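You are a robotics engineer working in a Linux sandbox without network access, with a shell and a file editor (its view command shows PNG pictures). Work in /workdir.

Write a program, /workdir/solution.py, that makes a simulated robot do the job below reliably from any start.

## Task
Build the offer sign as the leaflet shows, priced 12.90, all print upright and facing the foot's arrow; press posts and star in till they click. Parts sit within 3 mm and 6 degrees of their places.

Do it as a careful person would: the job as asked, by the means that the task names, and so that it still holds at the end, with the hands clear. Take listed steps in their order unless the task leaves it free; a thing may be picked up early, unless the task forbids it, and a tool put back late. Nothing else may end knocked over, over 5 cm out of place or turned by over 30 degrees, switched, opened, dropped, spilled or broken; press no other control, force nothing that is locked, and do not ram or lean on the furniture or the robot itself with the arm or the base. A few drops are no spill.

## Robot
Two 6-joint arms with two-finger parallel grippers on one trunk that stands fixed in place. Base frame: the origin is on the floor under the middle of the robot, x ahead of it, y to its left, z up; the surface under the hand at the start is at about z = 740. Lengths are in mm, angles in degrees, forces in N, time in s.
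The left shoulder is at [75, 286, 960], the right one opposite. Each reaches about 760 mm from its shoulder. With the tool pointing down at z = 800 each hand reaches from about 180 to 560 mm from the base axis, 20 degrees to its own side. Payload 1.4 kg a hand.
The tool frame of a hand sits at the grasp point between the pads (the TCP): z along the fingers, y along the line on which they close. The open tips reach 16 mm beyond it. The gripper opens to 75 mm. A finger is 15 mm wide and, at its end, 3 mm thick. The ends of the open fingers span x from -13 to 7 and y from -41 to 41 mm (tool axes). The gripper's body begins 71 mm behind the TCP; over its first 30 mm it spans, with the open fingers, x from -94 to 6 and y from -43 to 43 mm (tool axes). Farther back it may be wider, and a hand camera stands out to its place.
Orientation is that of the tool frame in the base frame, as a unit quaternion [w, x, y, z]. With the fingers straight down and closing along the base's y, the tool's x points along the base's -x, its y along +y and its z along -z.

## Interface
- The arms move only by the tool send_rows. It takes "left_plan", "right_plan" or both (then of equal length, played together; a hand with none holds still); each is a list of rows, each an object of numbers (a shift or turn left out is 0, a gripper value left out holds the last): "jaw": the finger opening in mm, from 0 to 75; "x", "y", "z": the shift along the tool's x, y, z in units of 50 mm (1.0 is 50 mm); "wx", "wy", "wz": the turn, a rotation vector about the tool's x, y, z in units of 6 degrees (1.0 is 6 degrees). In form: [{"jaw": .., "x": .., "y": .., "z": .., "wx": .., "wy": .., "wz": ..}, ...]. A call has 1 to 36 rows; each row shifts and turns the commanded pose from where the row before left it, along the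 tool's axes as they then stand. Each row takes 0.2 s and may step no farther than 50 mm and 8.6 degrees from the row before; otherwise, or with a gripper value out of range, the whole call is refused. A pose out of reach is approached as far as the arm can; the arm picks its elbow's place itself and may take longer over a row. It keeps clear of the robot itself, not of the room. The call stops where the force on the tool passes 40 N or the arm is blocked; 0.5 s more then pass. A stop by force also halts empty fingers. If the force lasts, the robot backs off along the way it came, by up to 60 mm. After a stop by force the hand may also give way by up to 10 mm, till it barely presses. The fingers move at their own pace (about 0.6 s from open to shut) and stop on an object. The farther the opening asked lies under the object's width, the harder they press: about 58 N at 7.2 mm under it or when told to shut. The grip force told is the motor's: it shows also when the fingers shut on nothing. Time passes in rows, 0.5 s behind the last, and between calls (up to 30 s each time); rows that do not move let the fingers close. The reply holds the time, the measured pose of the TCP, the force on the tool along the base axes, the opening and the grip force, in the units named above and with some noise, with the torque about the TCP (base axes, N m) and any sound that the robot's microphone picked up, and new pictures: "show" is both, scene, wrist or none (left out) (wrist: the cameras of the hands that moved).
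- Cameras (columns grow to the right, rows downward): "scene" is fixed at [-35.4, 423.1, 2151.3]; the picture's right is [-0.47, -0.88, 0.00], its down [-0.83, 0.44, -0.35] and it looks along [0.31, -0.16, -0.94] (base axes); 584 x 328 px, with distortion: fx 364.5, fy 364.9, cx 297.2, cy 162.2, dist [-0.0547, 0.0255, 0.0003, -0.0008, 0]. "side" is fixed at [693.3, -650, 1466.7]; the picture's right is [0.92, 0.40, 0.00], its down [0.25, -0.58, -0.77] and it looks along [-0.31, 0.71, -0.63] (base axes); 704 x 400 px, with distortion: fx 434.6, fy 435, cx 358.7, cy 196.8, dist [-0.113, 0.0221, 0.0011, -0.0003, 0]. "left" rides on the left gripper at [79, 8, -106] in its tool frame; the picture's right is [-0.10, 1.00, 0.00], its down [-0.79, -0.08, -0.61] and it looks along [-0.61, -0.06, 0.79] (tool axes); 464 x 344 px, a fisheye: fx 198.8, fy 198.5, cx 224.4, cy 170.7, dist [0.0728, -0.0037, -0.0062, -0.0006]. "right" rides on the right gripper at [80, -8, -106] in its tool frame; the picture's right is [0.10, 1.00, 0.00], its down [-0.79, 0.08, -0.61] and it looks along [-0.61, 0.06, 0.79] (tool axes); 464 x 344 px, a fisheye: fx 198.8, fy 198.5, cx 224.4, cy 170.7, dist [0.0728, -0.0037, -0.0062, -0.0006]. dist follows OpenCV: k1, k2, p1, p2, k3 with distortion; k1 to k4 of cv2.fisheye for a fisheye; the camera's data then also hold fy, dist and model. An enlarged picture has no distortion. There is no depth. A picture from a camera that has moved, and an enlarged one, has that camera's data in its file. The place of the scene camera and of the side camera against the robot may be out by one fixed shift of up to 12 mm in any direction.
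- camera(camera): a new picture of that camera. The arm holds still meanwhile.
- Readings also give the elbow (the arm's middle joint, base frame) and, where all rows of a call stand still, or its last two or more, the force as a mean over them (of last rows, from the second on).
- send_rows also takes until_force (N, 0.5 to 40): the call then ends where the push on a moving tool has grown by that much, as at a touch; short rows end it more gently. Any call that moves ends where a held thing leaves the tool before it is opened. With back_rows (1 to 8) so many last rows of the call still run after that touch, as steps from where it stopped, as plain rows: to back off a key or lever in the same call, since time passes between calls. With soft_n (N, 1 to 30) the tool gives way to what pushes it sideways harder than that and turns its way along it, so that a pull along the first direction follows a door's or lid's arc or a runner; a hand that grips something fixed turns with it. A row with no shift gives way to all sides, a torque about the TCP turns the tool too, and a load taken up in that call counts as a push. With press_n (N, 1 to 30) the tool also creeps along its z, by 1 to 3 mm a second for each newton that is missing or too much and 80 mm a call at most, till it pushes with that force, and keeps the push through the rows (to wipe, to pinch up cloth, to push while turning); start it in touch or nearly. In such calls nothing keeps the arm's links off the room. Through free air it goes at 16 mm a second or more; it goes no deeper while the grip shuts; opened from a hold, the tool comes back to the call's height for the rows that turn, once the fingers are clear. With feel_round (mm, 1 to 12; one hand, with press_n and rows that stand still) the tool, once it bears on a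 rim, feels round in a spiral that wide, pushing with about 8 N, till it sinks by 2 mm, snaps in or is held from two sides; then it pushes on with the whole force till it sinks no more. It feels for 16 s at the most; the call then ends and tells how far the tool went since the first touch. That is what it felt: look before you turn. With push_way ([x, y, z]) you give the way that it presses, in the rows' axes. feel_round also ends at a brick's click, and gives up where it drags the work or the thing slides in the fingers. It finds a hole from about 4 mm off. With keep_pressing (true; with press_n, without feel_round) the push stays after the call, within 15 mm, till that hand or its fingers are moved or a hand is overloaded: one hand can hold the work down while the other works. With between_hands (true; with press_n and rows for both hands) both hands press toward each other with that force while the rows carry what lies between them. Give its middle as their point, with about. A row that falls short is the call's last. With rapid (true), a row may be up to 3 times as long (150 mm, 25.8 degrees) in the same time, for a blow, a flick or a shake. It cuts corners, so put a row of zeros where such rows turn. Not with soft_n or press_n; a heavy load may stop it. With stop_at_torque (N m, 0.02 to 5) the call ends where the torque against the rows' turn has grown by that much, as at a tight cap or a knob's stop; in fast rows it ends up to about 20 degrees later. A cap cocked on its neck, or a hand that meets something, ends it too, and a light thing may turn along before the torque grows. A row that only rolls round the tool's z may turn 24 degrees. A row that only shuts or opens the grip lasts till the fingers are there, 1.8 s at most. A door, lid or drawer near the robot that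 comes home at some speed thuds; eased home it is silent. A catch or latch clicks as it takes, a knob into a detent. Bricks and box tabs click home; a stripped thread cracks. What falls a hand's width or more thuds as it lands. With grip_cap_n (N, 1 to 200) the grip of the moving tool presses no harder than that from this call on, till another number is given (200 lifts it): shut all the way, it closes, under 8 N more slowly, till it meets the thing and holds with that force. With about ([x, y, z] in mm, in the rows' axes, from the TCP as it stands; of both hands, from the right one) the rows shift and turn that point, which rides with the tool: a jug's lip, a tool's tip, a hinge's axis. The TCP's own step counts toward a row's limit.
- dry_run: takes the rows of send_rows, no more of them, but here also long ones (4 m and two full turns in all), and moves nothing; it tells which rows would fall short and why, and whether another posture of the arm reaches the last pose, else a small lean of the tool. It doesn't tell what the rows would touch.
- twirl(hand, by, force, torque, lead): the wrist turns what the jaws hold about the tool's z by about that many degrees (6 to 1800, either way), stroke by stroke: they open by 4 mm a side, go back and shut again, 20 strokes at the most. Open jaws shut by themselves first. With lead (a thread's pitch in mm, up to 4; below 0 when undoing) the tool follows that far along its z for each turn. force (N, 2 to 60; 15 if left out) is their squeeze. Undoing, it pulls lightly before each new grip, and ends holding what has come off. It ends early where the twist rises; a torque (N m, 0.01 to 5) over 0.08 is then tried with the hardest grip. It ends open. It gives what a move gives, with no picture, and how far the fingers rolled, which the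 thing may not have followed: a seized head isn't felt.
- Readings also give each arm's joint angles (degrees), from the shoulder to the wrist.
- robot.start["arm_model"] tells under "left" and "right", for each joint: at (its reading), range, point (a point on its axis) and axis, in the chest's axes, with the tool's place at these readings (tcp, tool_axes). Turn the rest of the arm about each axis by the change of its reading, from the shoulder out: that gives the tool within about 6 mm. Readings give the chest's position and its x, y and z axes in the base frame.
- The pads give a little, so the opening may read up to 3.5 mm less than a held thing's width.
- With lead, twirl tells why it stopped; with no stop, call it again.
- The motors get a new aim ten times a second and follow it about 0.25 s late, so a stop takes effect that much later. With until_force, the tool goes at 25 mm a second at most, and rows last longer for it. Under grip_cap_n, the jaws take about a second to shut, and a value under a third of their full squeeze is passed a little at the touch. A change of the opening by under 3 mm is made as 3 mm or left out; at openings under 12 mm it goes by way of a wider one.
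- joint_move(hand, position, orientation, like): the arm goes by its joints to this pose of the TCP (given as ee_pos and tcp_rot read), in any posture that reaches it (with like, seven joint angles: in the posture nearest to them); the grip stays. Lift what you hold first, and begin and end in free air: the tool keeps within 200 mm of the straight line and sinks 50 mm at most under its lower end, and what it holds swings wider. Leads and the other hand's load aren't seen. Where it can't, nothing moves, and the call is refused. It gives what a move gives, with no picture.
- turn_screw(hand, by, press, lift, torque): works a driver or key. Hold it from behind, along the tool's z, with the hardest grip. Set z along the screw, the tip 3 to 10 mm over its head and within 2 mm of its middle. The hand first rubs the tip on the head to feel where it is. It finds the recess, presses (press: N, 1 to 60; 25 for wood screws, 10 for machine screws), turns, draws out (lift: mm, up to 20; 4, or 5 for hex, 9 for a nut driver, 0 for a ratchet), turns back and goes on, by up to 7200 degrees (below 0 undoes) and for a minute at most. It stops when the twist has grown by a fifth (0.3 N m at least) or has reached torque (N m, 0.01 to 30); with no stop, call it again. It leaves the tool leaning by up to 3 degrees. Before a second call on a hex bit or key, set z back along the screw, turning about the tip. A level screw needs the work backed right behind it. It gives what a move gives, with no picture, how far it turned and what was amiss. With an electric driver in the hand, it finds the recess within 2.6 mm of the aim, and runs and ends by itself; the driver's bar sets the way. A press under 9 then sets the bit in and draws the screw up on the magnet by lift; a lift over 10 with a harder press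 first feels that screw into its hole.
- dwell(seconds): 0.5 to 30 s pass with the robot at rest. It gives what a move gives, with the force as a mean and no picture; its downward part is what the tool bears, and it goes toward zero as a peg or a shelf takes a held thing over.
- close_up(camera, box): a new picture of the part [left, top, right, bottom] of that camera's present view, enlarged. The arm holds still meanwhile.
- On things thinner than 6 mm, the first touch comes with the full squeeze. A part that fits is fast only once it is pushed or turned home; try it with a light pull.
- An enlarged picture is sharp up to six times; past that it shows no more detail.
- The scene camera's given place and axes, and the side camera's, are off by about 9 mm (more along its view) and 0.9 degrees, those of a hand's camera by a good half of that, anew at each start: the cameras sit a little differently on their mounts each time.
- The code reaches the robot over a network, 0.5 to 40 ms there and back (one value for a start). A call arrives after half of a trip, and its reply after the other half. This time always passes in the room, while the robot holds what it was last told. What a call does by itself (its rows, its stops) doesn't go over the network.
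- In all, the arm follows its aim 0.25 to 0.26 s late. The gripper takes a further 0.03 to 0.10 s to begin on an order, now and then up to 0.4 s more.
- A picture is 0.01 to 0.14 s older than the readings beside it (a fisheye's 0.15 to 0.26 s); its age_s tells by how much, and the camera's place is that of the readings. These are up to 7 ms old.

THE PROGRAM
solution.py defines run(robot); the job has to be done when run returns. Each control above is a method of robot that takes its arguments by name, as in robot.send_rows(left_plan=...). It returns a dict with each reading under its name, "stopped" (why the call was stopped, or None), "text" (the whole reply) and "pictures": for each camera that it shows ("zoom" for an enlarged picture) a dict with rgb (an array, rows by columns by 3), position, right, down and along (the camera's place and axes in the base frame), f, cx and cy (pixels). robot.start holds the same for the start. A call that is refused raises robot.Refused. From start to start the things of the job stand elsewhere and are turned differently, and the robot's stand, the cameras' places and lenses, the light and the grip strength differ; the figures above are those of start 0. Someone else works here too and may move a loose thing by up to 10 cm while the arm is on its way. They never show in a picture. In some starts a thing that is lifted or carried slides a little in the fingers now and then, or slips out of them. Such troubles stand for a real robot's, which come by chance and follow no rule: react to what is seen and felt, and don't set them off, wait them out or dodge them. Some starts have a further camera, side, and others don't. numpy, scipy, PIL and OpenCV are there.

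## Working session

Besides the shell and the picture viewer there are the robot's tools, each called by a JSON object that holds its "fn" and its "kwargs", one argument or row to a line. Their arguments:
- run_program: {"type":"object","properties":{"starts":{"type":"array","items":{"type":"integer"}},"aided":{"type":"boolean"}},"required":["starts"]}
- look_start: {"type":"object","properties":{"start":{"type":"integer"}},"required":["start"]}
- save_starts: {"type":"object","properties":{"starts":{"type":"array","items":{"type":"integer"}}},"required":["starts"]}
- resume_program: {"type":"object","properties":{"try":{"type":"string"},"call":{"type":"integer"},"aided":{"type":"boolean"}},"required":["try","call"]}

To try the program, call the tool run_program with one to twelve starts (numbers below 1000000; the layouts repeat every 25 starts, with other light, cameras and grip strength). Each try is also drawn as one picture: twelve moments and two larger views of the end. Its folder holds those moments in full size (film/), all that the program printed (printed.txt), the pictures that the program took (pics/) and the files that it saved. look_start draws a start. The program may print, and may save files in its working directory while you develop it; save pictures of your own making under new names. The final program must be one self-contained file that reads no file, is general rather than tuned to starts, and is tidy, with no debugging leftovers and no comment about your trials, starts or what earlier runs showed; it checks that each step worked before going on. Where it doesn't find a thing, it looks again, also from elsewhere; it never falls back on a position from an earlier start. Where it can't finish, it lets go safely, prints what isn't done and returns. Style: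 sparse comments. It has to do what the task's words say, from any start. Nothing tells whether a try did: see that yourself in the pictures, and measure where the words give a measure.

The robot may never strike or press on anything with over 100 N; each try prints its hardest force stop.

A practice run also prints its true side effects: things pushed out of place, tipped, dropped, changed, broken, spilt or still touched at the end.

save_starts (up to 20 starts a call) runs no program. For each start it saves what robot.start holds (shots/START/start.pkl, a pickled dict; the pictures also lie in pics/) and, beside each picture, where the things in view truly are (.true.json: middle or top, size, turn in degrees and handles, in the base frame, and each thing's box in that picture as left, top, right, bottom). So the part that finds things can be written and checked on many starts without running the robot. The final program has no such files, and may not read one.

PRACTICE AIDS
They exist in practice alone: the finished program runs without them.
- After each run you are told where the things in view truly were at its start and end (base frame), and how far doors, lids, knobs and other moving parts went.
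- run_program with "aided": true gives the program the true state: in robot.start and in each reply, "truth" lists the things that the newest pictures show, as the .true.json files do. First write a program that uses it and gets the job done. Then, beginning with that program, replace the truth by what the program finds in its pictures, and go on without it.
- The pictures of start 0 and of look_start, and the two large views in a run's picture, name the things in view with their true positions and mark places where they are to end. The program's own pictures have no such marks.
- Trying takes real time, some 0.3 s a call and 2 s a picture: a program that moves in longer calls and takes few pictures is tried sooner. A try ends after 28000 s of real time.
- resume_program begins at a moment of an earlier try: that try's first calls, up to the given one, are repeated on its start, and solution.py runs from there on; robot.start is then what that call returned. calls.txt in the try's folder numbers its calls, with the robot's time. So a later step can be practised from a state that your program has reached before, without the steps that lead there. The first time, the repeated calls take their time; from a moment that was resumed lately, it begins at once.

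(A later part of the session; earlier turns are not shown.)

```bash
cd /workdir; cat src/h_job.py src/i_build.py | head -c 29000
```

```text
# ---------------------------------------------------------------- keeping track of the things

PRICE = '1290'
NAME_Z, CASSETTE_Z, HEADER_Z, RAIL_Z = 34.0, 76.0, 152.0, SOCKET_FLOOR + POST_TOP
POCKET_FLOOR, SLOT_FLOOR = CASSETTE_Z + 8, RAIL_Z + 6
SURVEY = np.array([[-4, -9, 106, 63, 0, 0], [-30, 14, 72, 74, 14, 55], [-8, 3, 89, 72, -18, -58], [-36, 14, 80, 50, 0, -3]])
BANDS = ((-520, -60), (-150, 300), (200, 720))
UNKNOWN = Frame('unknown', shift(z=TABLE), Shape().block(180, 900, -600, 700, 0, 215))
LOOSE, SEATED = np.array([1, 1, 0, 0, 0, 0.3]), np.array([0.4, 0.4, 0.3, 0.8, 0.5, 0.4])
WOBBLE = np.array([0, 0, 0, 1.5, 0, 0])  # of a tile in its slot


class Stock(Cell):
    def __init__(self, robot):
        super().__init__(robot)
        self.leaflet, self.foot = Frame('leaflet', np.eye(4), LEAFLET), Frame('foot', np.eye(4), FOOT)
        self.rail, self.cassette = Frame('top rail', np.eye(4), RAIL), Frame('price cassette', np.eye(4), CASSETTE)
        slats, tiles, posts = self.blocks = [Frame(name + ' block', np.eye(4), shape) for name, shape in
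                                             (('slat', SLAT_BLOCK), ('tile', TILE_BLOCK), ('post', POST_BLOCK))]
        self.name, self.header, self.star = [Frame(name, shift(0, y, 8), shape, slats) for name, y, shape in
                                             (('name slat', 0, NAME), ('header slat', 55, HEADER), ('star', -55, STAR))]
        self.tiles = [Frame('tile', shift(x, y, 8), TILE, tiles) for y in (-32, 32) for x in (-70, 0, 70)]
        self.posts = [Frame('post', shift(x, 0, 8), POST, posts) for x in (-40, 40)]
        self.missing = [self.leaflet, self.foot, *self.blocks, self.rail, self.cassette,
                        self.name, self.header, self.star, *self.tiles, *self.posts]
        for part in self.missing[7:]:
            self.belief.loosen(part, SEATED)
        self.homes = {part: (part.parent, part.local) for part in self.missing[7:]}
        self.things, self.seats, self.steps, self.fallen = [UNKNOWN], {}, [], set()

    def undone(self):
        return [step for step in self.steps if not step.done or step.kind.clicks and step.part not in self.fast]

    def overview(self):
        for arm in self.arms:
            self.park(arm)
        return [self.picture(self, np.array(list(itertools.product((180, 880), band, (TABLE, TABLE + 60))))) for band in BANDS]

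    def panorama(self, arm):
        return self.picture(arm, apply(arm.camera.pose, [(-110, -110, 100), (110, 30, 100)]))

    def search(self, views):
        """Looks in these views for the things that are missing."""
        plan = Plan(views, self.hands())
        for thing in [t for t in self.missing if t.parent is None]:
            family = [t for t in self.missing if thing in t.chain()]
            found = plan.find(family, [t for t in self.without(UNKNOWN) if t.parent is None])
            if found is not None:
                either_way = thing in (self.cassette, self.rail, *self.blocks[1:])
                thing.local = found @ turn(z=180) if either_way and found[0, 1] < 0 else found
                self.belief.loosen(thing, 40 * LOOSE, keep=0)
                self.things, self.missing = self.things + family, [t for t in self.missing if t not in family]
        if not self.missing:
            self.things = self.without(UNKNOWN)
        fit = self.fit([(view, self.without(UNKNOWN)) for view in views], tries=0)
        fit.accept()
        trace(fit, 'search')

    def register(self, view, tries=1500):
        """Lets the known things in a view tell where its camera is."""
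        fit = self.fit([(view, self.without(UNKNOWN))], tries)
        trace(fit, 'tour')
        fit.accept() if fit.support(*self.things) > 0.3 else fit.undo()
        return view

    def tour(self, arm):
        """Views of the table from a hand's camera in several postures, which also show where the hand truly is."""
        for q in SURVEY * arm.mirror:
            if self.route(arm, q):
                self.travel(arm, q)
                yield self.register(self.panorama(arm))
        self.park(arm)

    def seek(self, arm):
        for view in self.tour(arm):
            if self.missing:
                self.search([view])

    def survey(self):
        views = self.overview()
        self.search(views)
        for arm in self.arms:
            view = self.picture(arm, apply(arm.hand.pose, [(5, 62, -50), (5, -62, -50), (-30, 0, 35)]))
            fit = self.fit([(view, arm.fingers)], 1500)
            trace(fit, 'mount')
            fit.accept()
            self.seek(arm)
        if self.missing:
            raise Trouble('not found: ' + ', '.join(t.name for t in self.missing))
        self.table = Plan(views, self.hands()).table()
        self.walls.local[:2, 3] = np.maximum(GRID[inset(self.table, GRID) > 0].max(0) - 10, self.walls.local[:2, 3])
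        log('walls', self.walls.local[:2, 3])

    def take_stock(self):
        """Looks the table over, and searches anew for whatever has been moved."""
        views = self.overview()
        fit = self.fit([(view, self.things) for view in views], tries=0)
        trace(fit, 'stock')
        moved = [t for t in self.things if t.parent is None and fit.weakest(t) < 0.3 and fit.share([t]).sum() > 9]
        self.things, moved = self.without(*self.fallen.intersection(moved)), [t for t in moved if t not in self.fallen]
        if not moved:
            return fit.accept()
        fit.undo()
        before = {t: planar(t.pose) for t in moved}
        self.missing = [part for thing in moved for part in self.family(thing)]
        self.things = self.without(*self.missing) + [UNKNOWN]
        try:
            self.search(views)
            for arm in self.arms:
                if self.missing and not arm.held:
                    self.seek(arm)
        finally:
            log('stock', [(t.name, t in self.missing, planar(t.pose) - p) for t, p in before.items()])
            self.fallen.update({self.rail, self.cassette}.intersection(self.missing))
            self.things, self.missing = self.without(UNKNOWN) + [t for t in self.missing if t not in self.fallen], []

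    def visit(self, points, way):
        """Brings a hand's camera before these points, to see them from about one direction; tells which, or None."""
        for arm in sorted(self.arms, key=lambda arm: norm(arm.base[:3, 3] - points.mean(0))):
            self.park(self.other(arm))
            if self.face(arm, points, [way]):
                return arm

    def read_tiles(self):
        """Which tile shows which figure."""
        block, figures, points = self.blocks[1], {}, outline(*self.tiles)
        for way in ((0, -1, 1), (0.5, -1, 1.5), (-0.5, -1, 0.8), (0, 1, 1)):
            arm = self.visit(points, block.pose[:3, :3] @ way)
            if arm:
                view = self.picture(arm, points)
                fit = self.fit([(view, self.family(block))])
                trace(fit, 'tiles')
                fit.accept()
                for tile, T in itertools.product(self.tiles, (np.eye(4), turn(z=180))):
                    figure = read_figure(view, tile.pose @ T)
                    if figure and tile not in figures.values():
                        figures[figure], tile.local = tile, tile.local @ T
            if set(PRICE) <= set(figures):
                return figures
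        raise Trouble('the figures of the price were not all found')

    def list_steps(self, figures):
        def both(x, z):
            return [shift(x, 0, z), shift(x, 0, z) @ turn(z=180)]

        sockets = both(-SOCKET_X, SOCKET_FLOOR) + both(SOCKET_X, SOCKET_FLOOR)
        built = [Frame('foot', flat(0, 0, 0), FOOT)] + [Frame('post', flat(0, 0, 0) @ seat, POST) for seat in sockets[::2]]
        self.steps = [Step(post, POST_KIND, sockets, SOCKET_TOP, there) for post, there in zip(self.posts, (built[:1], built))]
        listed = [(self.name, SLAT_KIND, [shift(z=NAME_Z)], RAIL_Z, NAME_PRINT),
                  (self.cassette, CASSETTE_KIND, [shift(z=CASSETTE_Z)], RAIL_Z, CASSETTE_STRIPE),
                  *[(figures[PRICE[k]], TILE_KIND, [shift(POCKETS[k], 0, POCKET_FLOOR)], CASSETTE_Z + POCKET_TOP, FIGURES[PRICE[k]])
                    for k in (0, 3, 1, 2)],
                  (self.header, SLAT_KIND, [shift(z=HEADER_Z)], RAIL_Z, HEADER_PRINT),
                  (self.rail, RAIL_KIND, both(0, RAIL_Z), RAIL_Z + 12, RAIL_SLOT),
                  (self.star, STAR_KIND, [shift(z=SLOT_FLOOR)], RAIL_Z + 18, None)]
        for part, kind, seats, mouth, mark in listed:
            self.steps.append(Step(part, kind, seats, mouth, built, mark))
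            built = built + [Frame(part.name, flat(0, 0, 0) @ seats[0], part.shape)]
# ---------------------------------------------------------------- the job

TRIES = 7
IN_HAND, SLIP = np.array([1.5, 0.25, 1.5, 0.3, 1.0, 0.3]), np.array([2.5, 0.1, 2.5, 0.1, 2, 0.1])


class Builder(Stock):
    def look(self, eyes, points, *subjects, guesses=(), doubt=None, least=0.25, tag=''):
        """Fits what these cameras see round the points, provided that each group of subjects is there.

        guesses: other places to try for the first subject; doubt: makes it less sure unless it has the least support at once."""
        jobs, thing = [(self.picture(eye, points), self.things) for eye in eyes], subjects[0][0]
        before = thing.local
        for tries, least in ((500, least), (2500, 0.25)):
            trials = []
            for k, thing.local in enumerate((before, *guesses)):
                fit = self.fit(jobs, tries)
                lost = [group[0] for group in subjects if fit.support(*group) < least or fit.weakest(*group) < 0.12]
                if not lost:
                    trials.append((fit.evidence(thing) - 0.3 * fit.state @ fit.state - 4 * (k > 0), fit, fit.state))
                if not guesses: trace(fit, tag)
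                fit.undo()
            if trials:
                _, fit, state = max(trials, key=lambda trial: trial[0])
                fit.move(state)
                if guesses: trace(fit, tag); log('    guesses', np.array([t[0] for t in trials]))
                return fit.accept()
            thing.local = before
            if guesses: trace(fit, tag + '_lost')
            for arm in eyes:
                self.belief.loosen(arm.hand, 2 * PLAY)
            if doubt:
                doubt()
        raise Trouble(f'the {lost[0].name} is not where it was')

    def shake(self, step, sigmas, keep=1.0):
        """Allows for a part's play between the pads."""
        grip = step.way.grip
        self.belief.loosen(step.part, in_axes(grip, sigmas), keep, apply(inv(step.part.local), PAD))

    def precarious(self, step):
        """Whether a part that is held has slid to the fingertips, or has swung round."""
        hold = inv(step.part.local)
        return not pinches(step.part.shape, hold @ shift(z=-3)) or norm(delta(step.way.grip, hold)[3:]) > 15

    def check_grip(self, step, eyes, points, *subjects, tag=''):
        """Looks how a part sits in the hand, as it may have slid."""
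        part, arm = step.part, step.way.arm
        if arm.opening < 2:
            raise Trouble(f'the {part.name} has slipped out')
        down = -arm.hand.pose[2, :3] * [1, 0, 1]
        slides = [slid * down for slid in range(8, 70, 8)] + [slid * EX for slid in (-24, -12, 12, 24) if slid * down[0] > -6]
        guesses = [M for M in (shift(*d) @ part.local for d in slides) if pinches(part.shape, inv(M) @ shift(z=6))]

        def doubt():
            guesses.extend([turn(y=swing, about=PAD) @ M for M in [part.local] + guesses[:8] for swing in (-30, -15, 15, 30)])
            self.shake(step, 2 * SLIP)

        self.shake(step, SLIP)
        self.look(eyes, np.r_[points, outline(part), outline(part) - 20 * EZ], [part], *subjects,
                  guesses=guesses, doubt=doubt, least=0.4, tag=tag)
        log('in hand', delta(inv(step.way.grip), part.local))

    def grasp(self, arm, thing, grip, width, sideways=False):
        """Shuts the hand on a thing, at a pose given in the thing's axes."""
        def goal(back=0):
            return backed(thing.pose @ grip, back, sideways)

        def doubt():
            self.belief.loosen(thing, 3 * (SEATED if thing.parent or thing in self.fallen else LOOSE))

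        if self.other(arm).held is not thing:
            self.park(self.other(arm))
        self.travel(arm, np.clip(arm.posture(clear_of(thing, goal(), 40, sideways)), LOW, HIGH), jaw=width + SPARE)
        self.belief.loosen(thing, WOBBLE * {TILE: 1, STAR: 3}.get(thing.shape, 0))
        self.look([arm], around(apply(goal(), PAD), 110), self.family([f for f in thing.chain() if f in self.things][-1]), tag='near')
        self.glide(arm, goal(24), rest=3)
        self.look([arm], around(apply(goal(), PAD), 50), [thing], doubt=doubt, least=0.4, tag='close')
        self.settle(arm, goal(24), 2.5, PAD, 3)
        self.glide(arm, goal(), 6, free=False)
        if self.settle(arm, goal(), 1.2, PAD, 3) > 4:
            self.settle(arm, goal(), 3, PAD, 4)
        log('grasp miss', delta(goal(), arm.hand.pose))
        self.touched = thing
        arm.hold(3, jaw=0)
        log('shut', arm.opening, delta(goal(), arm.hand.pose))
        if not -2.7 < arm.opening - width < 3.5:
            raise Trouble(f'the {thing.name} is not between the fingers')

    def release(self, arm, thing, extra, sideways):
        """Opens the fingers and draws them off the thing that they are on."""
        arm.weight = 0.0
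        arm.relax()
        G = arm.hand.pose
        if arm.held.parent is arm.hand:
            arm.held.attach(None)
        arm.held = None
        arm.hold(3, jaw=min(arm.opening + extra, 75))
        self.settle(arm, G, 3, PAD, 2)
        goal = clear_of(thing, G, 30, sideways)
        self.glide(arm, goal, 8, free=False, rest=2)
        self.settle(arm, goal, 6, PAD, 3)

    def leave(self, arm, handle=None):
        """Lets go of a thing that lies on the table."""
        thing, pivot = arm.held, apply(inv(arm.held.local), PAD)
        try:
            self.release(arm, handle.thing if handle else thing, SPARE, bool(handle and handle.sideways))
        finally:
            if thing.parent is None:
                thing.local = laid(thing.shape, thing.pose)
                self.belief.loosen(thing, in_axes(inv(thing.pose), (5, 5, 0, 0, 0, 3)), 0, pivot)
        self.glide(arm, shift(z=40) @ arm.hand.pose, rest=3)
        self.look([arm], outline(*self.family(thing)), self.family(thing), tag='left')
        log(thing.name, 'at', planar(thing.pose), truths().get('sign foot', [{}])[0].get('centre'))

    def drag(self, arm, handle, path):
        """Slides the foot along a path."""
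        foot = self.foot
        self.grasp(arm, handle.thing, handle.grip, handle.width, handle.sideways)
        foot.attach(arm.hand)
        arm.held = foot
        for attempt in range(3):
            path = path if attempt == 0 else slide(planar(foot.pose), planar(path[-1]))
            q = arm.posture(path @ inv(foot.local))
            strains = np.array([sliding_strain(arm, *a) for a in zip(q, path, path[1:])])
            arm.bear(0.7 * strains[0], 4, 0)
            arm.play(q[1:], (1 + GIVE) * strains, 2)
            arm.relax()
            log('drag', planar(foot.pose), planar(path[-1]), 'tilt %.1f z %.1f' % (tilt_of(foot.pose), foot.pose[2, 3]), arm.force)
            if effort(planar(foot.pose), planar(path[-1])) < 8:
                break
        self.leave(arm, handle)

    def place_foot(self):
        """Slides the foot to where the steps that are left can be done."""
        foot = self.foot
        loose = [self.rail] * (self.rail.parent is None and self.rail not in self.fallen)
        things = self.without(*self.family(foot), *loose)
        for _ in range(7):
            holds = handles(self, foot, [post for post in self.posts if post in self.fast])
            outlook = Outlook(self, loose)
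            path = outlook.better_path(holds, things)
            log('foot goal', None if path is None else planar(path[-1]))
            if loose:
                self.clear_way(foot.pose[None] if path is None else path)
            if path is None:
                break
            arm, handle, count = best_stroke(self, path, holds, things + loose)
            if arm is None:
                raise Trouble('the foot is out of reach')
            log('stroke', arm.side, count, len(path), handle.thing.name, 'w%.2f' % handle.worth)
            self.drag(arm, handle, path[:count])
        outlook = Outlook(self, [])
        outlook.total(outlook.exact, foot.pose[None], np.zeros(1))

    def clear_way(self, path):
        """Lays the rail aside if it is in the way of the foot or of the work round it."""
        rail, step = self.rail, self.steps[-2]
        swept, last = ([Frame('foot', M, FOOT) for M in poses] for poses in (path[::-2], path[-1:]))
        distances = np.minimum(ground(swept, self.table, 99), ground(last, self.table, 99) - 20)
        sign = [Frame(f.name, path[-1] @ shift(z=-TABLE) @ f.pose, f.shape) for f in step.built]
        if ground_gaps(rail.pose, RAIL, distances) > 12 and all(step.takes(self, arm, sign)[0].max() >= min(
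                step.takes(self, arm, [])[0].max() - 2, 8) for arm in self.arms):
            return
        places = flats(np.array(list(itertools.product(range(220, 700, 20), range(-500, 560, 20), range(0, 360, 20)))))
        gap = ground_gaps(places, RAIL, np.minimum(distances - 5, ground(self.without(rail), self.table, 0)))
        places, gap = places[gap > 15], gap[gap > 15]
        options = []
        for arm in [arm for arm in self.arms if not arm.held]:
            taking, takes = step.takes(self, arm, self.without(rail))
            for k in np.argsort(-taking)[:3]:
                grip = step.kind.grips[k]
                q = arm.posture(np.stack([places @ grip, shift(z=40) @ places @ grip], axis=1))
                merit = taking[k] + ease(room(q).min(1)) + np.minimum(gap, 60) / 8 - 0.2 * slant(grip)
                merit -= np.abs(q[:, 0] - arm.posture(rail.pose @ takes[k])).sum(1) / 100
                for i in np.argsort(-merit)[:20]:
                    space = self.clearance(arm, q[i], 40, things=self.without(rail) + sign, alone=True).min()
                    options.append(Way(merit[i] + leeway(space / 2), arm, k, takes[k], grip, places[i], None, 0))
        way = max(options, key=lambda way: way.merit, default=None)
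        if way is None or not np.isfinite(way.merit):
            raise Trouble('there is no room to lay the rail aside')
        log('rail to', planar(way.seat), way.arm.side, way.merit)
        self.pick(step, way)
        self.travel(way.arm, way.arm.posture(shift(z=25) @ way.seat @ inv(rail.local)))
        self.check_grip(step, [way.arm], outline(rail), tag='aside')
        self.glide(way.arm, shift(z=-3) @ way.seat @ inv(rail.local), 6, free=False)
        self.leave(way.arm)

    def lose(self, part):
        part.attach(None)
        self.things = self.without(part)
        self.fallen.add(part)

    def pick(self, step, way):
        """Takes a part from where it is, be it from the other hand."""
        part, (_, arm, _, take, grip, *_) = step.part, way
        giver = self.other(arm)
        try:
            self.grasp(arm, part, take, width_in(grip, step.kind.size), step.sideways or way.seat is None)
        except Trouble:
            step.misses += 1
            if step.misses > 1 and giver.held is not part:
                self.lose(part)
            raise
        rise = 45 if room(arm.posture(shift(z=45) @ arm.hand.pose)) > 0 else step.rise
        top, off = part.pose[2, 3] + rise, delta(take, inv(part.pose) @ arm.hand.pose) * [1, 0, 1, 0, 1, 0]
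        step.way, part.parent, part.local, arm.held = way, arm.hand, inv(grip @ nudge(off)), part
        self.shake(step, IN_HAND, keep=0)
        if giver.held is part:
            arm.weight = step.kind.weight
            self.release(giver, part, SPARE, True)
            return self.check_grip(step, self.arms, outline(part), tag='passed')
        if step.entered:
            return
        arm.weight, upright = step.kind.weight, arm.hand.pose
        arm.bear(0, 2, 0)
        for _ in range(3):
            self.glide(arm, shift(z=rise) @ upright, 6, free=False, rest=3)
            log('lifted', arm.opening)
            self.check_grip(step, [arm], outline(part), tag='held')
            if part.pose[2, 3] > top - 9:
                return
            rise += top - part.pose[2, 3]
        raise Trouble(f'the {part.name} does not come up')

    def choose(self, step):
        offers = {arm: step.takes(self, arm, self.without(step.part)) for arm in self.arms if arm.held in (None, step.part)}
        way = step.best(self, self.foot.pose, offers, self.without(step.part, *self.family(self.foot)))
        if way:
            p = apply(way.grip, PAD)
            log("==", step.part.name, way.arm.side, 'm%.0f x%.0f z%.0f yaw%.0f p%.0f r%.0f s%.0f' % (way.merit, p[0], p[2], np.degrees(np.arctan2(-way.grip[0, 1], way.grip[1, 1])), np.degrees(np.arccos(-way.grip[2, 2])), norm(delta(way.take, way.grip)[3:]), way.short), way.corner)
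        return way

    def host(self, step):
        """What a part goes into, and its seat in that thing's axes."""
        host = self.cassette if step.kind is TILE_KIND else self.rail if step.kind is STAR_KIND else self.foot
        return host, inv(self.seats.get(host, np.eye(4))) @ step.way.seat

    def mouth(self, step):
        """The part's pose as its end is level with the mouth that it enters."""
        host, seat = self.host(step)
        return host.pose @ seat @ shift(z=step.depth)

    def over(self, step, height, aside=1.0, lean=1.0, twist=0.0, x=0.0):
        """The hand's pose that holds the part over its mouth."""
        swing = shift(x) @ turn(z=twist, about=step.corner())
        return self.mouth(step) @ swing @ leaned(step.kind, step.way.corner, height, aside, lean) @ inv(step.part.local)

    def tip(self, step):
        """How far the leading corner is beyond the two walls that it is to meet, and how deep in the mouth."""
        signs = step.way.corner
        return (apply(inv(self.mouth(step)) @ step.part.pose, step.corner()) - step.corner()) * np.r_[signs + (signs == 0), -1]

    def depth(self, step):
        return -delta(self.mouth(step), step.part.pose)[2]

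    def watch(self, step):
        """Brings the other hand's camera to bear on the mouth; tells the cameras that see it and the points to look at."""
        arm, watcher = step.way.arm, self.other(step.way.arm)
        half = np.maximum(step.part.shape.boxes[0][1] * [1, 1, 0], 18) + 12
        points = apply(self.mouth(step), half * np.array(list(itertools.product((-1, 1), repeat=3))))
        last = self.over(step, step.way.short - step.depth, 0, 0)
        busy = arm.posture(np.array([last, backed(last, 60, step.sideways), self.over(step, 0)]))
        side = arm.hand.pose[:3, 1] * [1, 1, 0]
        return [arm] + [watcher] * self.face(watcher, points, [side + 0.55 * EZ, -side + 0.55 * EZ], busy), points

    def hover(self, step, eyes, points, height, tolerance):
        """Brings the part's leading corner to a place over the mouth, by sight."""
        arm, part = step.way.arm, step.part
        for _ in range(3):
            tip = apply(part.local, step.corner())
            self.glide(arm, self.over(step, height), 5, free=False)
            miss = self.settle(arm, self.over(step, height), tolerance / 2, tip, 5)
            arm.hold(2)
            before = self.tip(step)
            self.look(eyes, np.r_[points, around(apply(arm.hand.pose, tip), 10)], [part],
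                      doubt=lambda: self.shake(step, 2 * SLIP), least=0.4, tag='mouth')
            off = apply(arm.hand.pose, tip) - apply(self.over(step, height), tip)
            log('hover', height, 'miss %.1f' % miss, 'seen', self.tip(step) - before, 'at', self.tip(step), 'hand', delta(inv(step.way.grip), part.local))
            if norm(off[:2]) < tolerance:
                break

    def guide(self, step, *stages):
        """Leads the part through stages: rows, height, share of the way aside and of the lean, twist, pull to each wall, push down."""
        arm, M = step.way.arm, self.mouth(step)
        rows = np.concatenate([np.linspace(a[1:], b[1:], b[0] + 1)[1:] for a, b in zip(stages, stages[1:])])
        G = np.array([self.over(step, *row[:4]) for row in rows])
        q, tip = arm.posture(G), spread(G @ step.part.local, step.corner()[None] * rows[-1, 2])[:, 0]
        forces = np.c_[rows[:, 4:6] * step.way.corner, -rows[:, 6]] @ M[:3, :3].T
        arm.play(q, arm.strain(forces, tip, q=q))
        log('  guide', *['%g' % v for v in stages[-1][1:]], self.tip(step), delta(M, step.part.pose)[3:])
        return self.tip(step)

    def enter(self, step):
        """Sets the leading corner into the mouth, draws it to the walls and stands the part up; tells if it went in."""
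        above = (0, 6, 1, 1, 0, 0, 0, 0)
        if not step.kind.lean[1]:
            tip = self.guide(step, above, (6, -5, 1, 1, 0, 0, 0, 0), (5, -5, 0, 1, 0, 0.8, 0, 0), (8, -8, 0, 0, 0, 0.8, 0, 1))
            return self.depth(step) > 4.5 and np.abs(tip[:2]).max() < 5
        stage, pull = (2, -3, 1, 1, 0, 0, 0, 1.5), np.array([1.0, 1.0])
        tip = self.guide(step, above, (6, -3, 1, 1, 0, 0, 0, 0), stage)
        for _ in range(3):
            if tip[2] < -3 or tip[:2].max() > 4 or np.any(tip[:2] + step.kind.aside < (-8 if step.sideways else -4)):
                return False
            lightly, firmly = (5, -2, 0, 1, 0, *pull, step.push), (3, -6, 0, 1, 0, *pull, 2)
            tip, stage = self.guide(step, stage, lightly, firmly), firmly
            if tip[2] > 3:
                break
            pull += 0.8 * (tip[:2] < 0)
        if np.abs(tip[:2]).max() > 4.5:
            return False
        tip = self.guide(step, stage, (8, -7, 0, 0, 0, 0.8, 0.8, 2.5))
        for twist in (2, -2):
            if tip[2] < 5:
                tip = self.guide(step, *[(4, -8, 0, 0, t, 0.6, 0.6, 2) for t in (0, twist, 0)])
        return tip[2] > 5 and np.abs(tip[:2]).max() < 5

    def insert(self, step):
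        """Carries the part to its mouth and starts it in; tells the cameras that watch, or none if it needs a new grip."""
        arm, (x, height) = step.way.arm, step.lane[0]
        self.travel(arm, np.clip(arm.posture(self.over(step, height, x=x)), LOW - 2, HIGH + 2))
        eyes, points = self.watch(step)
        for attempt in range(4):
            self.check_grip(step, eyes, points, self.family(self.foot), tag='hover')
            if self.precarious(step):
                return []
            if len(step.lane) > 1:
                for x, height in step.lane[attempt > 0:]:
                    self.glide(arm, self.over(step, height, x=x), 5, free=False)
                    self.settle(arm, self.over(step, height, x=x), 2, tries=3)
                self.hover(step, eyes, points, height - 4, 2)
            self.hover(step, eyes, points, 6, 1.5)
            if self.enter(step):
                return eyes
            if self.tip(step)[:2].max() > 2:  # it rode up over a wall
                step.push = min(step.push + 0.7, 2.4)
            arm.relax()
            self.glide(arm, shift(z=20) @ arm.hand.pose, 5, free=False, rest=3)
        raise Trouble(f'the {step.part.name} does not go in')

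    def lower(self, step):
        """Takes the part down as far as the hand can, and presses it till it clicks if it is to."""
        arm, part, short = step.way.arm, step.part, step.way.short
        start, end = -self.depth(step), short - step.depth
        self.guide(step, (0, start, 0, 0, 0, 0, 0, 1), (3 + int(abs(end - start) / 6), end, 0, 0, 0, 0, 0, 0.5),
                   (3, end, 0, 0, 0, 0, 0, 0 if short else 3))
        for force in (8, 13, 17, 20, 23, 26) if step.kind.clicks else ():
            most = arm.strength(arm.q, part.pose[:3, 3])
            strain = arm.strain(-min(force, most) * EZ, part.pose[:3, 3])
            if part in self.fast or most < force - 2 or arm.stand_gap(arm.q + strain)[0] < -5:
                break
            arm.bear(strain, 3, 2)
            step.pressed += force == 23
            log('press', force, strain, part in self.fast, 'most %.0f' % most)
        if step.pressed > 1 and part not in self.fast:
            self.tug(step)

    def tug(self, step):
        """Tries with a light pull whether a part is fast that was not heard to click."""
        arm = step.way.arm
        arm.relax()
        before = self.depth(step)
        arm.bear(arm.strain(6 * EZ, step.part.pose[:3, 3]), 3, 3)
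        log('tug', before, self.depth(step))
        if self.depth(step) > before - 4:
            self.fast.add(step.part)
        arm.bear(arm.strain(-3 * EZ, step.part.pose[:3, 3]), 4, 2)

    def let_go(self, step):
        part, (host, _) = step.part, self.host(step)
        step.entered, step.allowed = True, np.all(step.
```

```bash
cd /workdir; sed -n '/def let_go/,$p' src/i_build.py; cat src/j_rescue.py src/k_run.py
```

```text
    def let_go(self, step):
        part, (host, _) = step.part, self.host(step)
        step.entered, step.allowed = True, np.all(step.seats == step.way.seat, axis=(1, 2))
        self.seats[part] = step.way.seat
        try:
            self.release(step.way.arm, part, 12, step.sideways)
        finally:
            if part.parent is None:
                part.attach(host)
                self.belief.loosen(part, SEATED, keep=0)

    def seated(self, step, eyes):
        """Looks whether a part that was let go has come down on its seat."""
        part, (_, seat) = step.part, self.host(step)
        guesses = [seat @ shift(z=z) for z in np.arange(delta(seat, part.local)[2], 2, -5)] * (part not in self.fast)
        part.local = seat
        self.belief.loosen(part, SEATED / 8 if part in self.fast else SEATED + [0, 0, 0.7, 0, 0, 0] + WOBBLE * (part.shape is TILE), keep=0)
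        self.look(eyes, outline(part), [part], guesses=guesses, doubt=lambda: self.belief.loosen(part, 4 * SEATED), tag='seated')
        off = delta(self.foot.pose @ step.way.seat, part.pose)
        log('seated', off, delta(seat, part.local))
        return part in self.fast if step.kind.clicks else min(off[2], delta(seat, part.local)[2] + 1) < 2.5 and norm(off[3:]) < 5.5

class Job(Builder):
    def which_way(self, step, views):
        """The turn of a part's frame that fits these views best, and whether that is sure."""
        part, before, trials = step.part, step.part.local, []
        scene = self.things + self.hands()
        for T in step.kind.turns:
            part.local, belief = before @ T, Belief()
            belief.loosen(part, (2.5, 2.5, 2.5, 2, 2, 2), pivot=middle_of(part.shape))
            fit = Fit(belief, [(view, [part]) for view in views], scene)
            match = max(step.mark.match(view, part.pose, scene) for view in views) if step.mark else 0
            trials.append((fit.evidence(part) + 100 * max(match - 0.6, 0), match, T))
        log('  which way', np.array([t[0] for t in trials]), np.array([100 * t[1] for t in trials]))
        (score, match, T), *others = sorted(trials, key=lambda trial: -trial[0])
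        part.local = before
        return T, all(match > max(other[1] + 0.15, 0.55) if step.mark else score > other[0] + 4 for other in others)

    def check_print(self, step):
        """Looks from either side which way round a part stands; if that stays open, it is settled in the hand."""
        part, points = step.part, outline(step.part)
        for way in ((0, -1, 1.2), (0, 1, 1.2), (0.4, -1, 0.8)):
            arm = self.visit(points, part.pose[:3, :3] @ way)
            if arm:
                self.look([arm], points, self.family(part.chain()[-1]), tag='print')
                T, sure = self.which_way(step, [self.picture(arm, points)])
                if sure:
                    part.local = part.local @ T
                    return
        self.fallen.add(part)

    def places(self, step):
        """Where a part may stand inside other things: each with its parent and its pose there."""
        places = [self.homes[step.part]] if step.part in self.homes else []
        if step.way and step.way.corner is not None:
            host, seat = self.host(step)
            places += [(host, seat @ shift(z=z)) for z in np.arange(0, step.depth, 5)]
        return places

    def close_in(self, hull, part):
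        """Adds near views of where the part seems to lie to the hull, and returns them."""
        views, points = [], outline(part)
        for arm, way in itertools.product(sorted(self.arms, key=lambda arm: norm(arm.base[:3, 3] - points.mean(0))),
                                          ((0, 0, 1), (-0.5, 0.9, 1), (-0.5, -0.9, 1))):
            if len(views) < 3 and self.face(arm, points, [way]):
                self.register(self.panorama(arm), 500)
                views.append(self.picture(arm, np.r_[points + 20, points - 20]).freeze())
                hull.add(views[-1], self.without(part) + self.hands())
        for arm in self.arms:
            self.park(arm)
        return views

    def hunt(self, step):
        """Finds a part that has fallen."""
        part, hull = step.part, Hull(step.part.shape, self.things, self.table)
        for view in itertools.chain(self.overview(), *map(self.tour, self.arms)):
            hull.add(view.freeze(), self.things + self.hands())
        found = sorted(map(hull.rest, hull.seeds()), key=lambda f: -f[0])
        places = [(hull.rate((parent.pose @ local)[None])[0], parent, local) for parent, local in self.places(step)]
        score, parent, local = max(places, key=lambda place: place[0], default=(-1, None, None))
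        log('hunt', part.name, ['%.2f' % f[0] for f in found], 'place %.2f' % score); keep(self, hull, 'far')
        self.things = self.things + [part]
        if score > max(found[0][0] - 0.1, 0.25):
            part.parent, part.local = parent, local
            self.belief.loosen(part, 2 * SEATED, keep=0)
            step.entered = parent not in self.blocks
            return self.fallen.discard(part)
        step.entered = False
        for part.local in [local for score, local in found[:3] if score > -0.1]:
            views = self.close_in(hull, part)
            score, part.local = hull.rest(apply(part.local, middle_of(part.shape))[:2])
            keep(self, hull, 'near')
            if not views:
                continue
            part.local = part.local @ self.which_way(step, views)[0]
            self.belief.loosen(part, (2.5, 2.5, 2.5, 2, 2, 2), 0, middle_of(part.shape))
            fit = self.fit([(view, [part]) for view in views]); trace(fit, 'found')
            support = fit.support(part)
            log('found', '%.2f %.2f' % (score, support), apply(part.pose, middle_of(part.shape)), 'up', 10 * part.pose[2, :3], 'true', [t['centre'] for n, T in truths().items() for t in T if part.name.split()[-1] in n and norm(apply(part.pose, middle_of(part.shape)) - t['centre']) < 60])
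            if score > -0.1 and support > 0.35:
                if np.all(np.abs(delta(laid(part.shape, part.local), part.local)) < 2.5):
                    part.local = laid(part.shape, part.local)
                return self.belief.loosen(part, (2, 2, 2, 1, 1, 1), 0, middle_of(part.shape))
        self.lose(part)
        raise Trouble(f'the {part.name} has fallen and is not to be found')

    def rake(self, part, holds):
        """Draws a fallen part along under the shut fingertips."""
        try:
            arm, touch, move = best_raking(self, part, holds)
        except Trouble:
            self.lose(part)
            raise
        self.park(self.other(arm))
        self.travel(arm, arm.posture(shift(z=40) @ part.pose @ touch), jaw=0)
        self.look([arm], outline(part), [part], doubt=lambda: self.belief.loosen(part, 6 * SEATED), tag='rake')
        self.glide(arm, shift(z=10) @ part.pose @ touch, 8, rest=2)
        self.settle(arm, shift(z=10) @ part.pose @ touch, 2, PAD, 3)
        self.glide(arm, part.pose @ touch, 5, free=False)
        self.lose(part)
        arm.bear(arm.strain(-5 * EZ, arm.hand.pose[:3, 3]), 3, 2)
        path = many(lambda t: shift(*t * move) @ arm.hand.pose, np.linspace(0, 1, int(norm(move) / 6) + 1)[1:])
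        q = arm.posture(path)
        arm.play(q, arm.strain(3 * move / norm(move) - 5 * EZ, path[:, :3, 3], q=q), 2)
        log('raked', delta(path[-1], arm.hand.pose))
        arm.relax()
        self.glide(arm, shift(z=40) @ arm.hand.pose, 8, free=False)

    def identify(self, step):
        """Shows a part to the other hand's camera, side by side, till it is sure which way round it is held."""
        part, arm, shown = step.part, step.way.arm, []
        watcher, face = self.other(arm), step.mark.corner if step.mark else np.eye(4)
        toward = np.array([-0.4, -arm.mirror[0], 0.6])
        sides = [-(part.local @ T @ face)[:3, 1] for T in step.kind.turns]
        for side in sides if len(sides) > 1 else ():
            if any(side @ other > 0.7 for other in shown):
                continue
            shown.append(side)
            self.park(watcher)
            q = self.stations(arm)
            H = arm.links(q)[-1]
            merit = H[:, :3, :3] @ side @ toward - np.abs(H[:, 1, 3]) / 1000 - np.abs(q - arm.q).sum(1) / 2000
            self.travel(arm, *q[np.argsort(-merit)[:4]])
            if self.face(watcher, outline(part), [arm.hand.pose[:3, :3] @ side]):
                self.check_grip(step, self.arms, outline(part), tag='show')
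                T, sure = self.which_way(step, [self.picture(eye, outline(part)) for eye in self.arms])
                part.local, step.way = part.local @ T, step.way._replace(grip=inv(T) @ step.way.grip)
                self.shake(step, IN_HAND, keep=0)
                if sure:
                    break
        else:
            if len(sides) > 1:
                raise Trouble(f'it is not clear which way round the {part.name} is')
        self.fallen.discard(part)

    def regrip(self, step):
        """Gets a part, however it lies or is held, into a grip that it can be put in with."""
        part, relay = step.part, Relay(self, step)
        if part.parent not in self.hands():
            way = relay.lift(self.arms)
            for _ in range(3):
                if part.parent is None and (way is None or way.merit < -25 or step.misses > 2):
                    self.rake(part, relay.holds)
                    self.hunt(step)
                    way, step.misses = relay.lift(self.arms), 0
            if way is None:
                raise Trouble(f'no hand can take up the {part.name}')
            log('== lift', way.arm.side, way.index, 'm%.0f' % way.merit, 'tilt %.0f' % (180 - tilt_of(part.pose @ way.take)))
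            self.pick(step, way)
        if part in self.fallen:
            self.identify(step)
        for _ in range(4):
            arm, (index, off) = step.way.arm, relay.nearest(inv(part.local))
            step.way = step.way._replace(index=index, grip=relay.holds[index])
            log('  holds', arm.side, index, 'off %.1f' % off, 'direct %.0f' % relay.direct[arm][index], 'value %.0f' % relay.values[arm][index])
            if off < 12 and not self.precarious(step) and relay.direct[arm][index] >= relay.values[arm][index] - 5 > -np.inf:
                return
            meeting = relay.meeting(arm)
            if meeting is None:
                return
            log('== pass', meeting[1].arm.side, meeting[1].index, 'm%.0f' % meeting[1].merit)
            self.park(self.other(arm))
            self.travel(arm, meeting[0])
            self.check_grip(step, [arm], outline(part), tag='offer')
            self.pick(step, meeting[1])

    def do(self, step):
        for _ in range(3):
            if step.part in self.fallen or step.part.parent in self.hands() and self.precarious(step):
                self.regrip(step)
            way = self.choose(step)
            for remedy in (self.place_foot, lambda: self.regrip(step))[::-1 if step.part.parent in self.hands() else 1]:
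                if way is None or way.merit < 0:
                    remedy()
                    way = self.choose(step)
            if step is not self.undone()[0]:
                return
            if way is None:
                raise Trouble(f'no hand can bring the {step.part.name} to its seat')
            if way.arm.held is step.part:
                step.way = way
            else:
                self.pick(step, way)
            eyes = self.watch(step)[0] if step.entered else self.insert(step)
            if eyes:
                self.lower(step)
                self.let_go(step)
                step.done = self.seated(step, eyes)
            if step.done:
                return
            step.values[step.indices == way.index] -= 4
        raise Trouble(f'the {step.part.name} does not go home')

    def retreat(self, arm):
        """Takes a hand, with the part that it may hold, out of whatever it is at."""
        arm.relax()
        step = next((step for step in self.steps if step.part is arm.held), None)
        if arm.held is self.foot:
            self.leave(arm)
        elif step and arm.opening < 2:
            self.lose(arm.held)
            arm.held, arm.weight = None, 0.0
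        elif step and step.way.corner is not None and self.depth(step) > min(0.6 * step.depth, 30) and norm(self.tip(step)[:2]) < 6:
            self.let_go(step)
        elif not arm.held and self.clearance(arm, arm.q)[0] < 10:
            arm.hold(3, jaw=min(arm.opening + 12, 75))
        for _ in range(8):
            if self.clearance(arm, arm.q, load=arm.load(), alone=bool(arm.held))[0] < 15:
                G = arm.hand.pose
                inward = (arm.base - G)[:3, 3] * [1, 1, 0]
                ways = [EZ, 0.7 * (EZ + inward / norm(inward)), -G[:3, 2]][:3 - bool(arm.held)]
                ways = np.array([[shift(*d * way) @ G for d in (12, 25)] for way in ways])
                free = [self.clearance(arm, q, load=arm.load()).sum() + 5 * min(room(q[1]), 0) for q in arm.posture(ways)]
                self.glide(arm, ways[np.argmax(free), 1], 8, free=False)

    def recover(self):
        """Frees the hands of all but the part whose turn it is, and looks where everything is."""
        for arm in sorted(self.arms, key=lambda arm: bool(arm.held)):
            self.retreat(arm)
        for arm in self.arms:
            if arm.held and arm.held is not self.undone()[0].part:
                self.put_down(arm)
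        self.take_stock()

    def persist(self, action, *arguments):
        for attempt in range(TRIES):
            try:
                if attempt:
                    self.recover()
                for step in self.undone():
                    if step.part not in self.things:
                        self.hunt(step)
                return action(*arguments)
            except (Trouble, ValueError, self.robot.Refused) as trouble:
                log('TROUBLE', trouble, '' if isinstance(trouble, Trouble) else traceback.format_exc())
                if attempt == TRIES - 1:
                    raise

    def put_down(self, arm):
        """Sets what a hand holds on a free piece of the table, as low as it can lie."""
        part, count = arm.held, 4000
        sides = np.array([laid(part.shape, pose(R=R)) for R in SIDES])[self.rng.integers(24, size=count)]
        places = flats(self.rng.uniform((250, -400, 0), (650, 450, 360), (count, 3))) @ shift(z=-TABLE) @ sides
        q = arm.posture(np.stack([shift(z=z) @ places @ inv(part.local) for z in (2, 30)], axis=1))
        fit = (room(q).min(1) > 3) & (inset(self.table, places[:, :3, 3]) > 120)
        places, q = places[fit], q[fit]
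        merit = gaps(*arm.balls(q[:, 0], load=arm.load()), self.without(part), 30, 0) - 0.1 * spread(places, middle_of(part.shape)[None])[:, 0, 2]
        best = np.argmax(merit + 5 * np.minimum(self.clearance(arm, q[:, 0], alone=True), 3))
        self.park(self.other(arm))
        self.travel(arm, q[best, 1])
        self.glide(arm, shift(z=-2) @ places[best] @ inv(part.local), 6, free=False, rest=3)
        self.release(arm, part, SPARE, True)
        self.fallen.add(part)

    def build(self):
        self.persist(self.survey)
        self.list_steps(self.persist(self.read_tiles))
        for step in self.steps:
            if step.mark and step.kind is not TILE_KIND:
                self.persist(self.check_print, step)
        self.persist(self.take_stock)
        self.persist(self.place_foot)
        for _ in range(2 * len(self.steps)):
            if not self.undone():
                return
            self.persist(self.do, self.undone()[0])
        raise Trouble('parts keep coming loose')

    def withdraw(self):
        """Leaves both hands empty and clear of the work."""
        for action, arm in itertools.product((self.retreat, self.put_down, self.park), self.arms):
            try:
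                if arm.held or action != self.put_down:
                    action(arm)
            except (Trouble, self.robot.Refused) as trouble:
                print('While leaving off:', trouble)
def run(robot):
    job = Job(robot)
    try:
        job.build()
        print('The sign is built.')
    except Exception as trouble:
        print('Had to stop:', trouble)
        print('Not done:', ', '.join(step.part.name for step in job.undone()) or 'the whole sign')
    job.withdraw()
```

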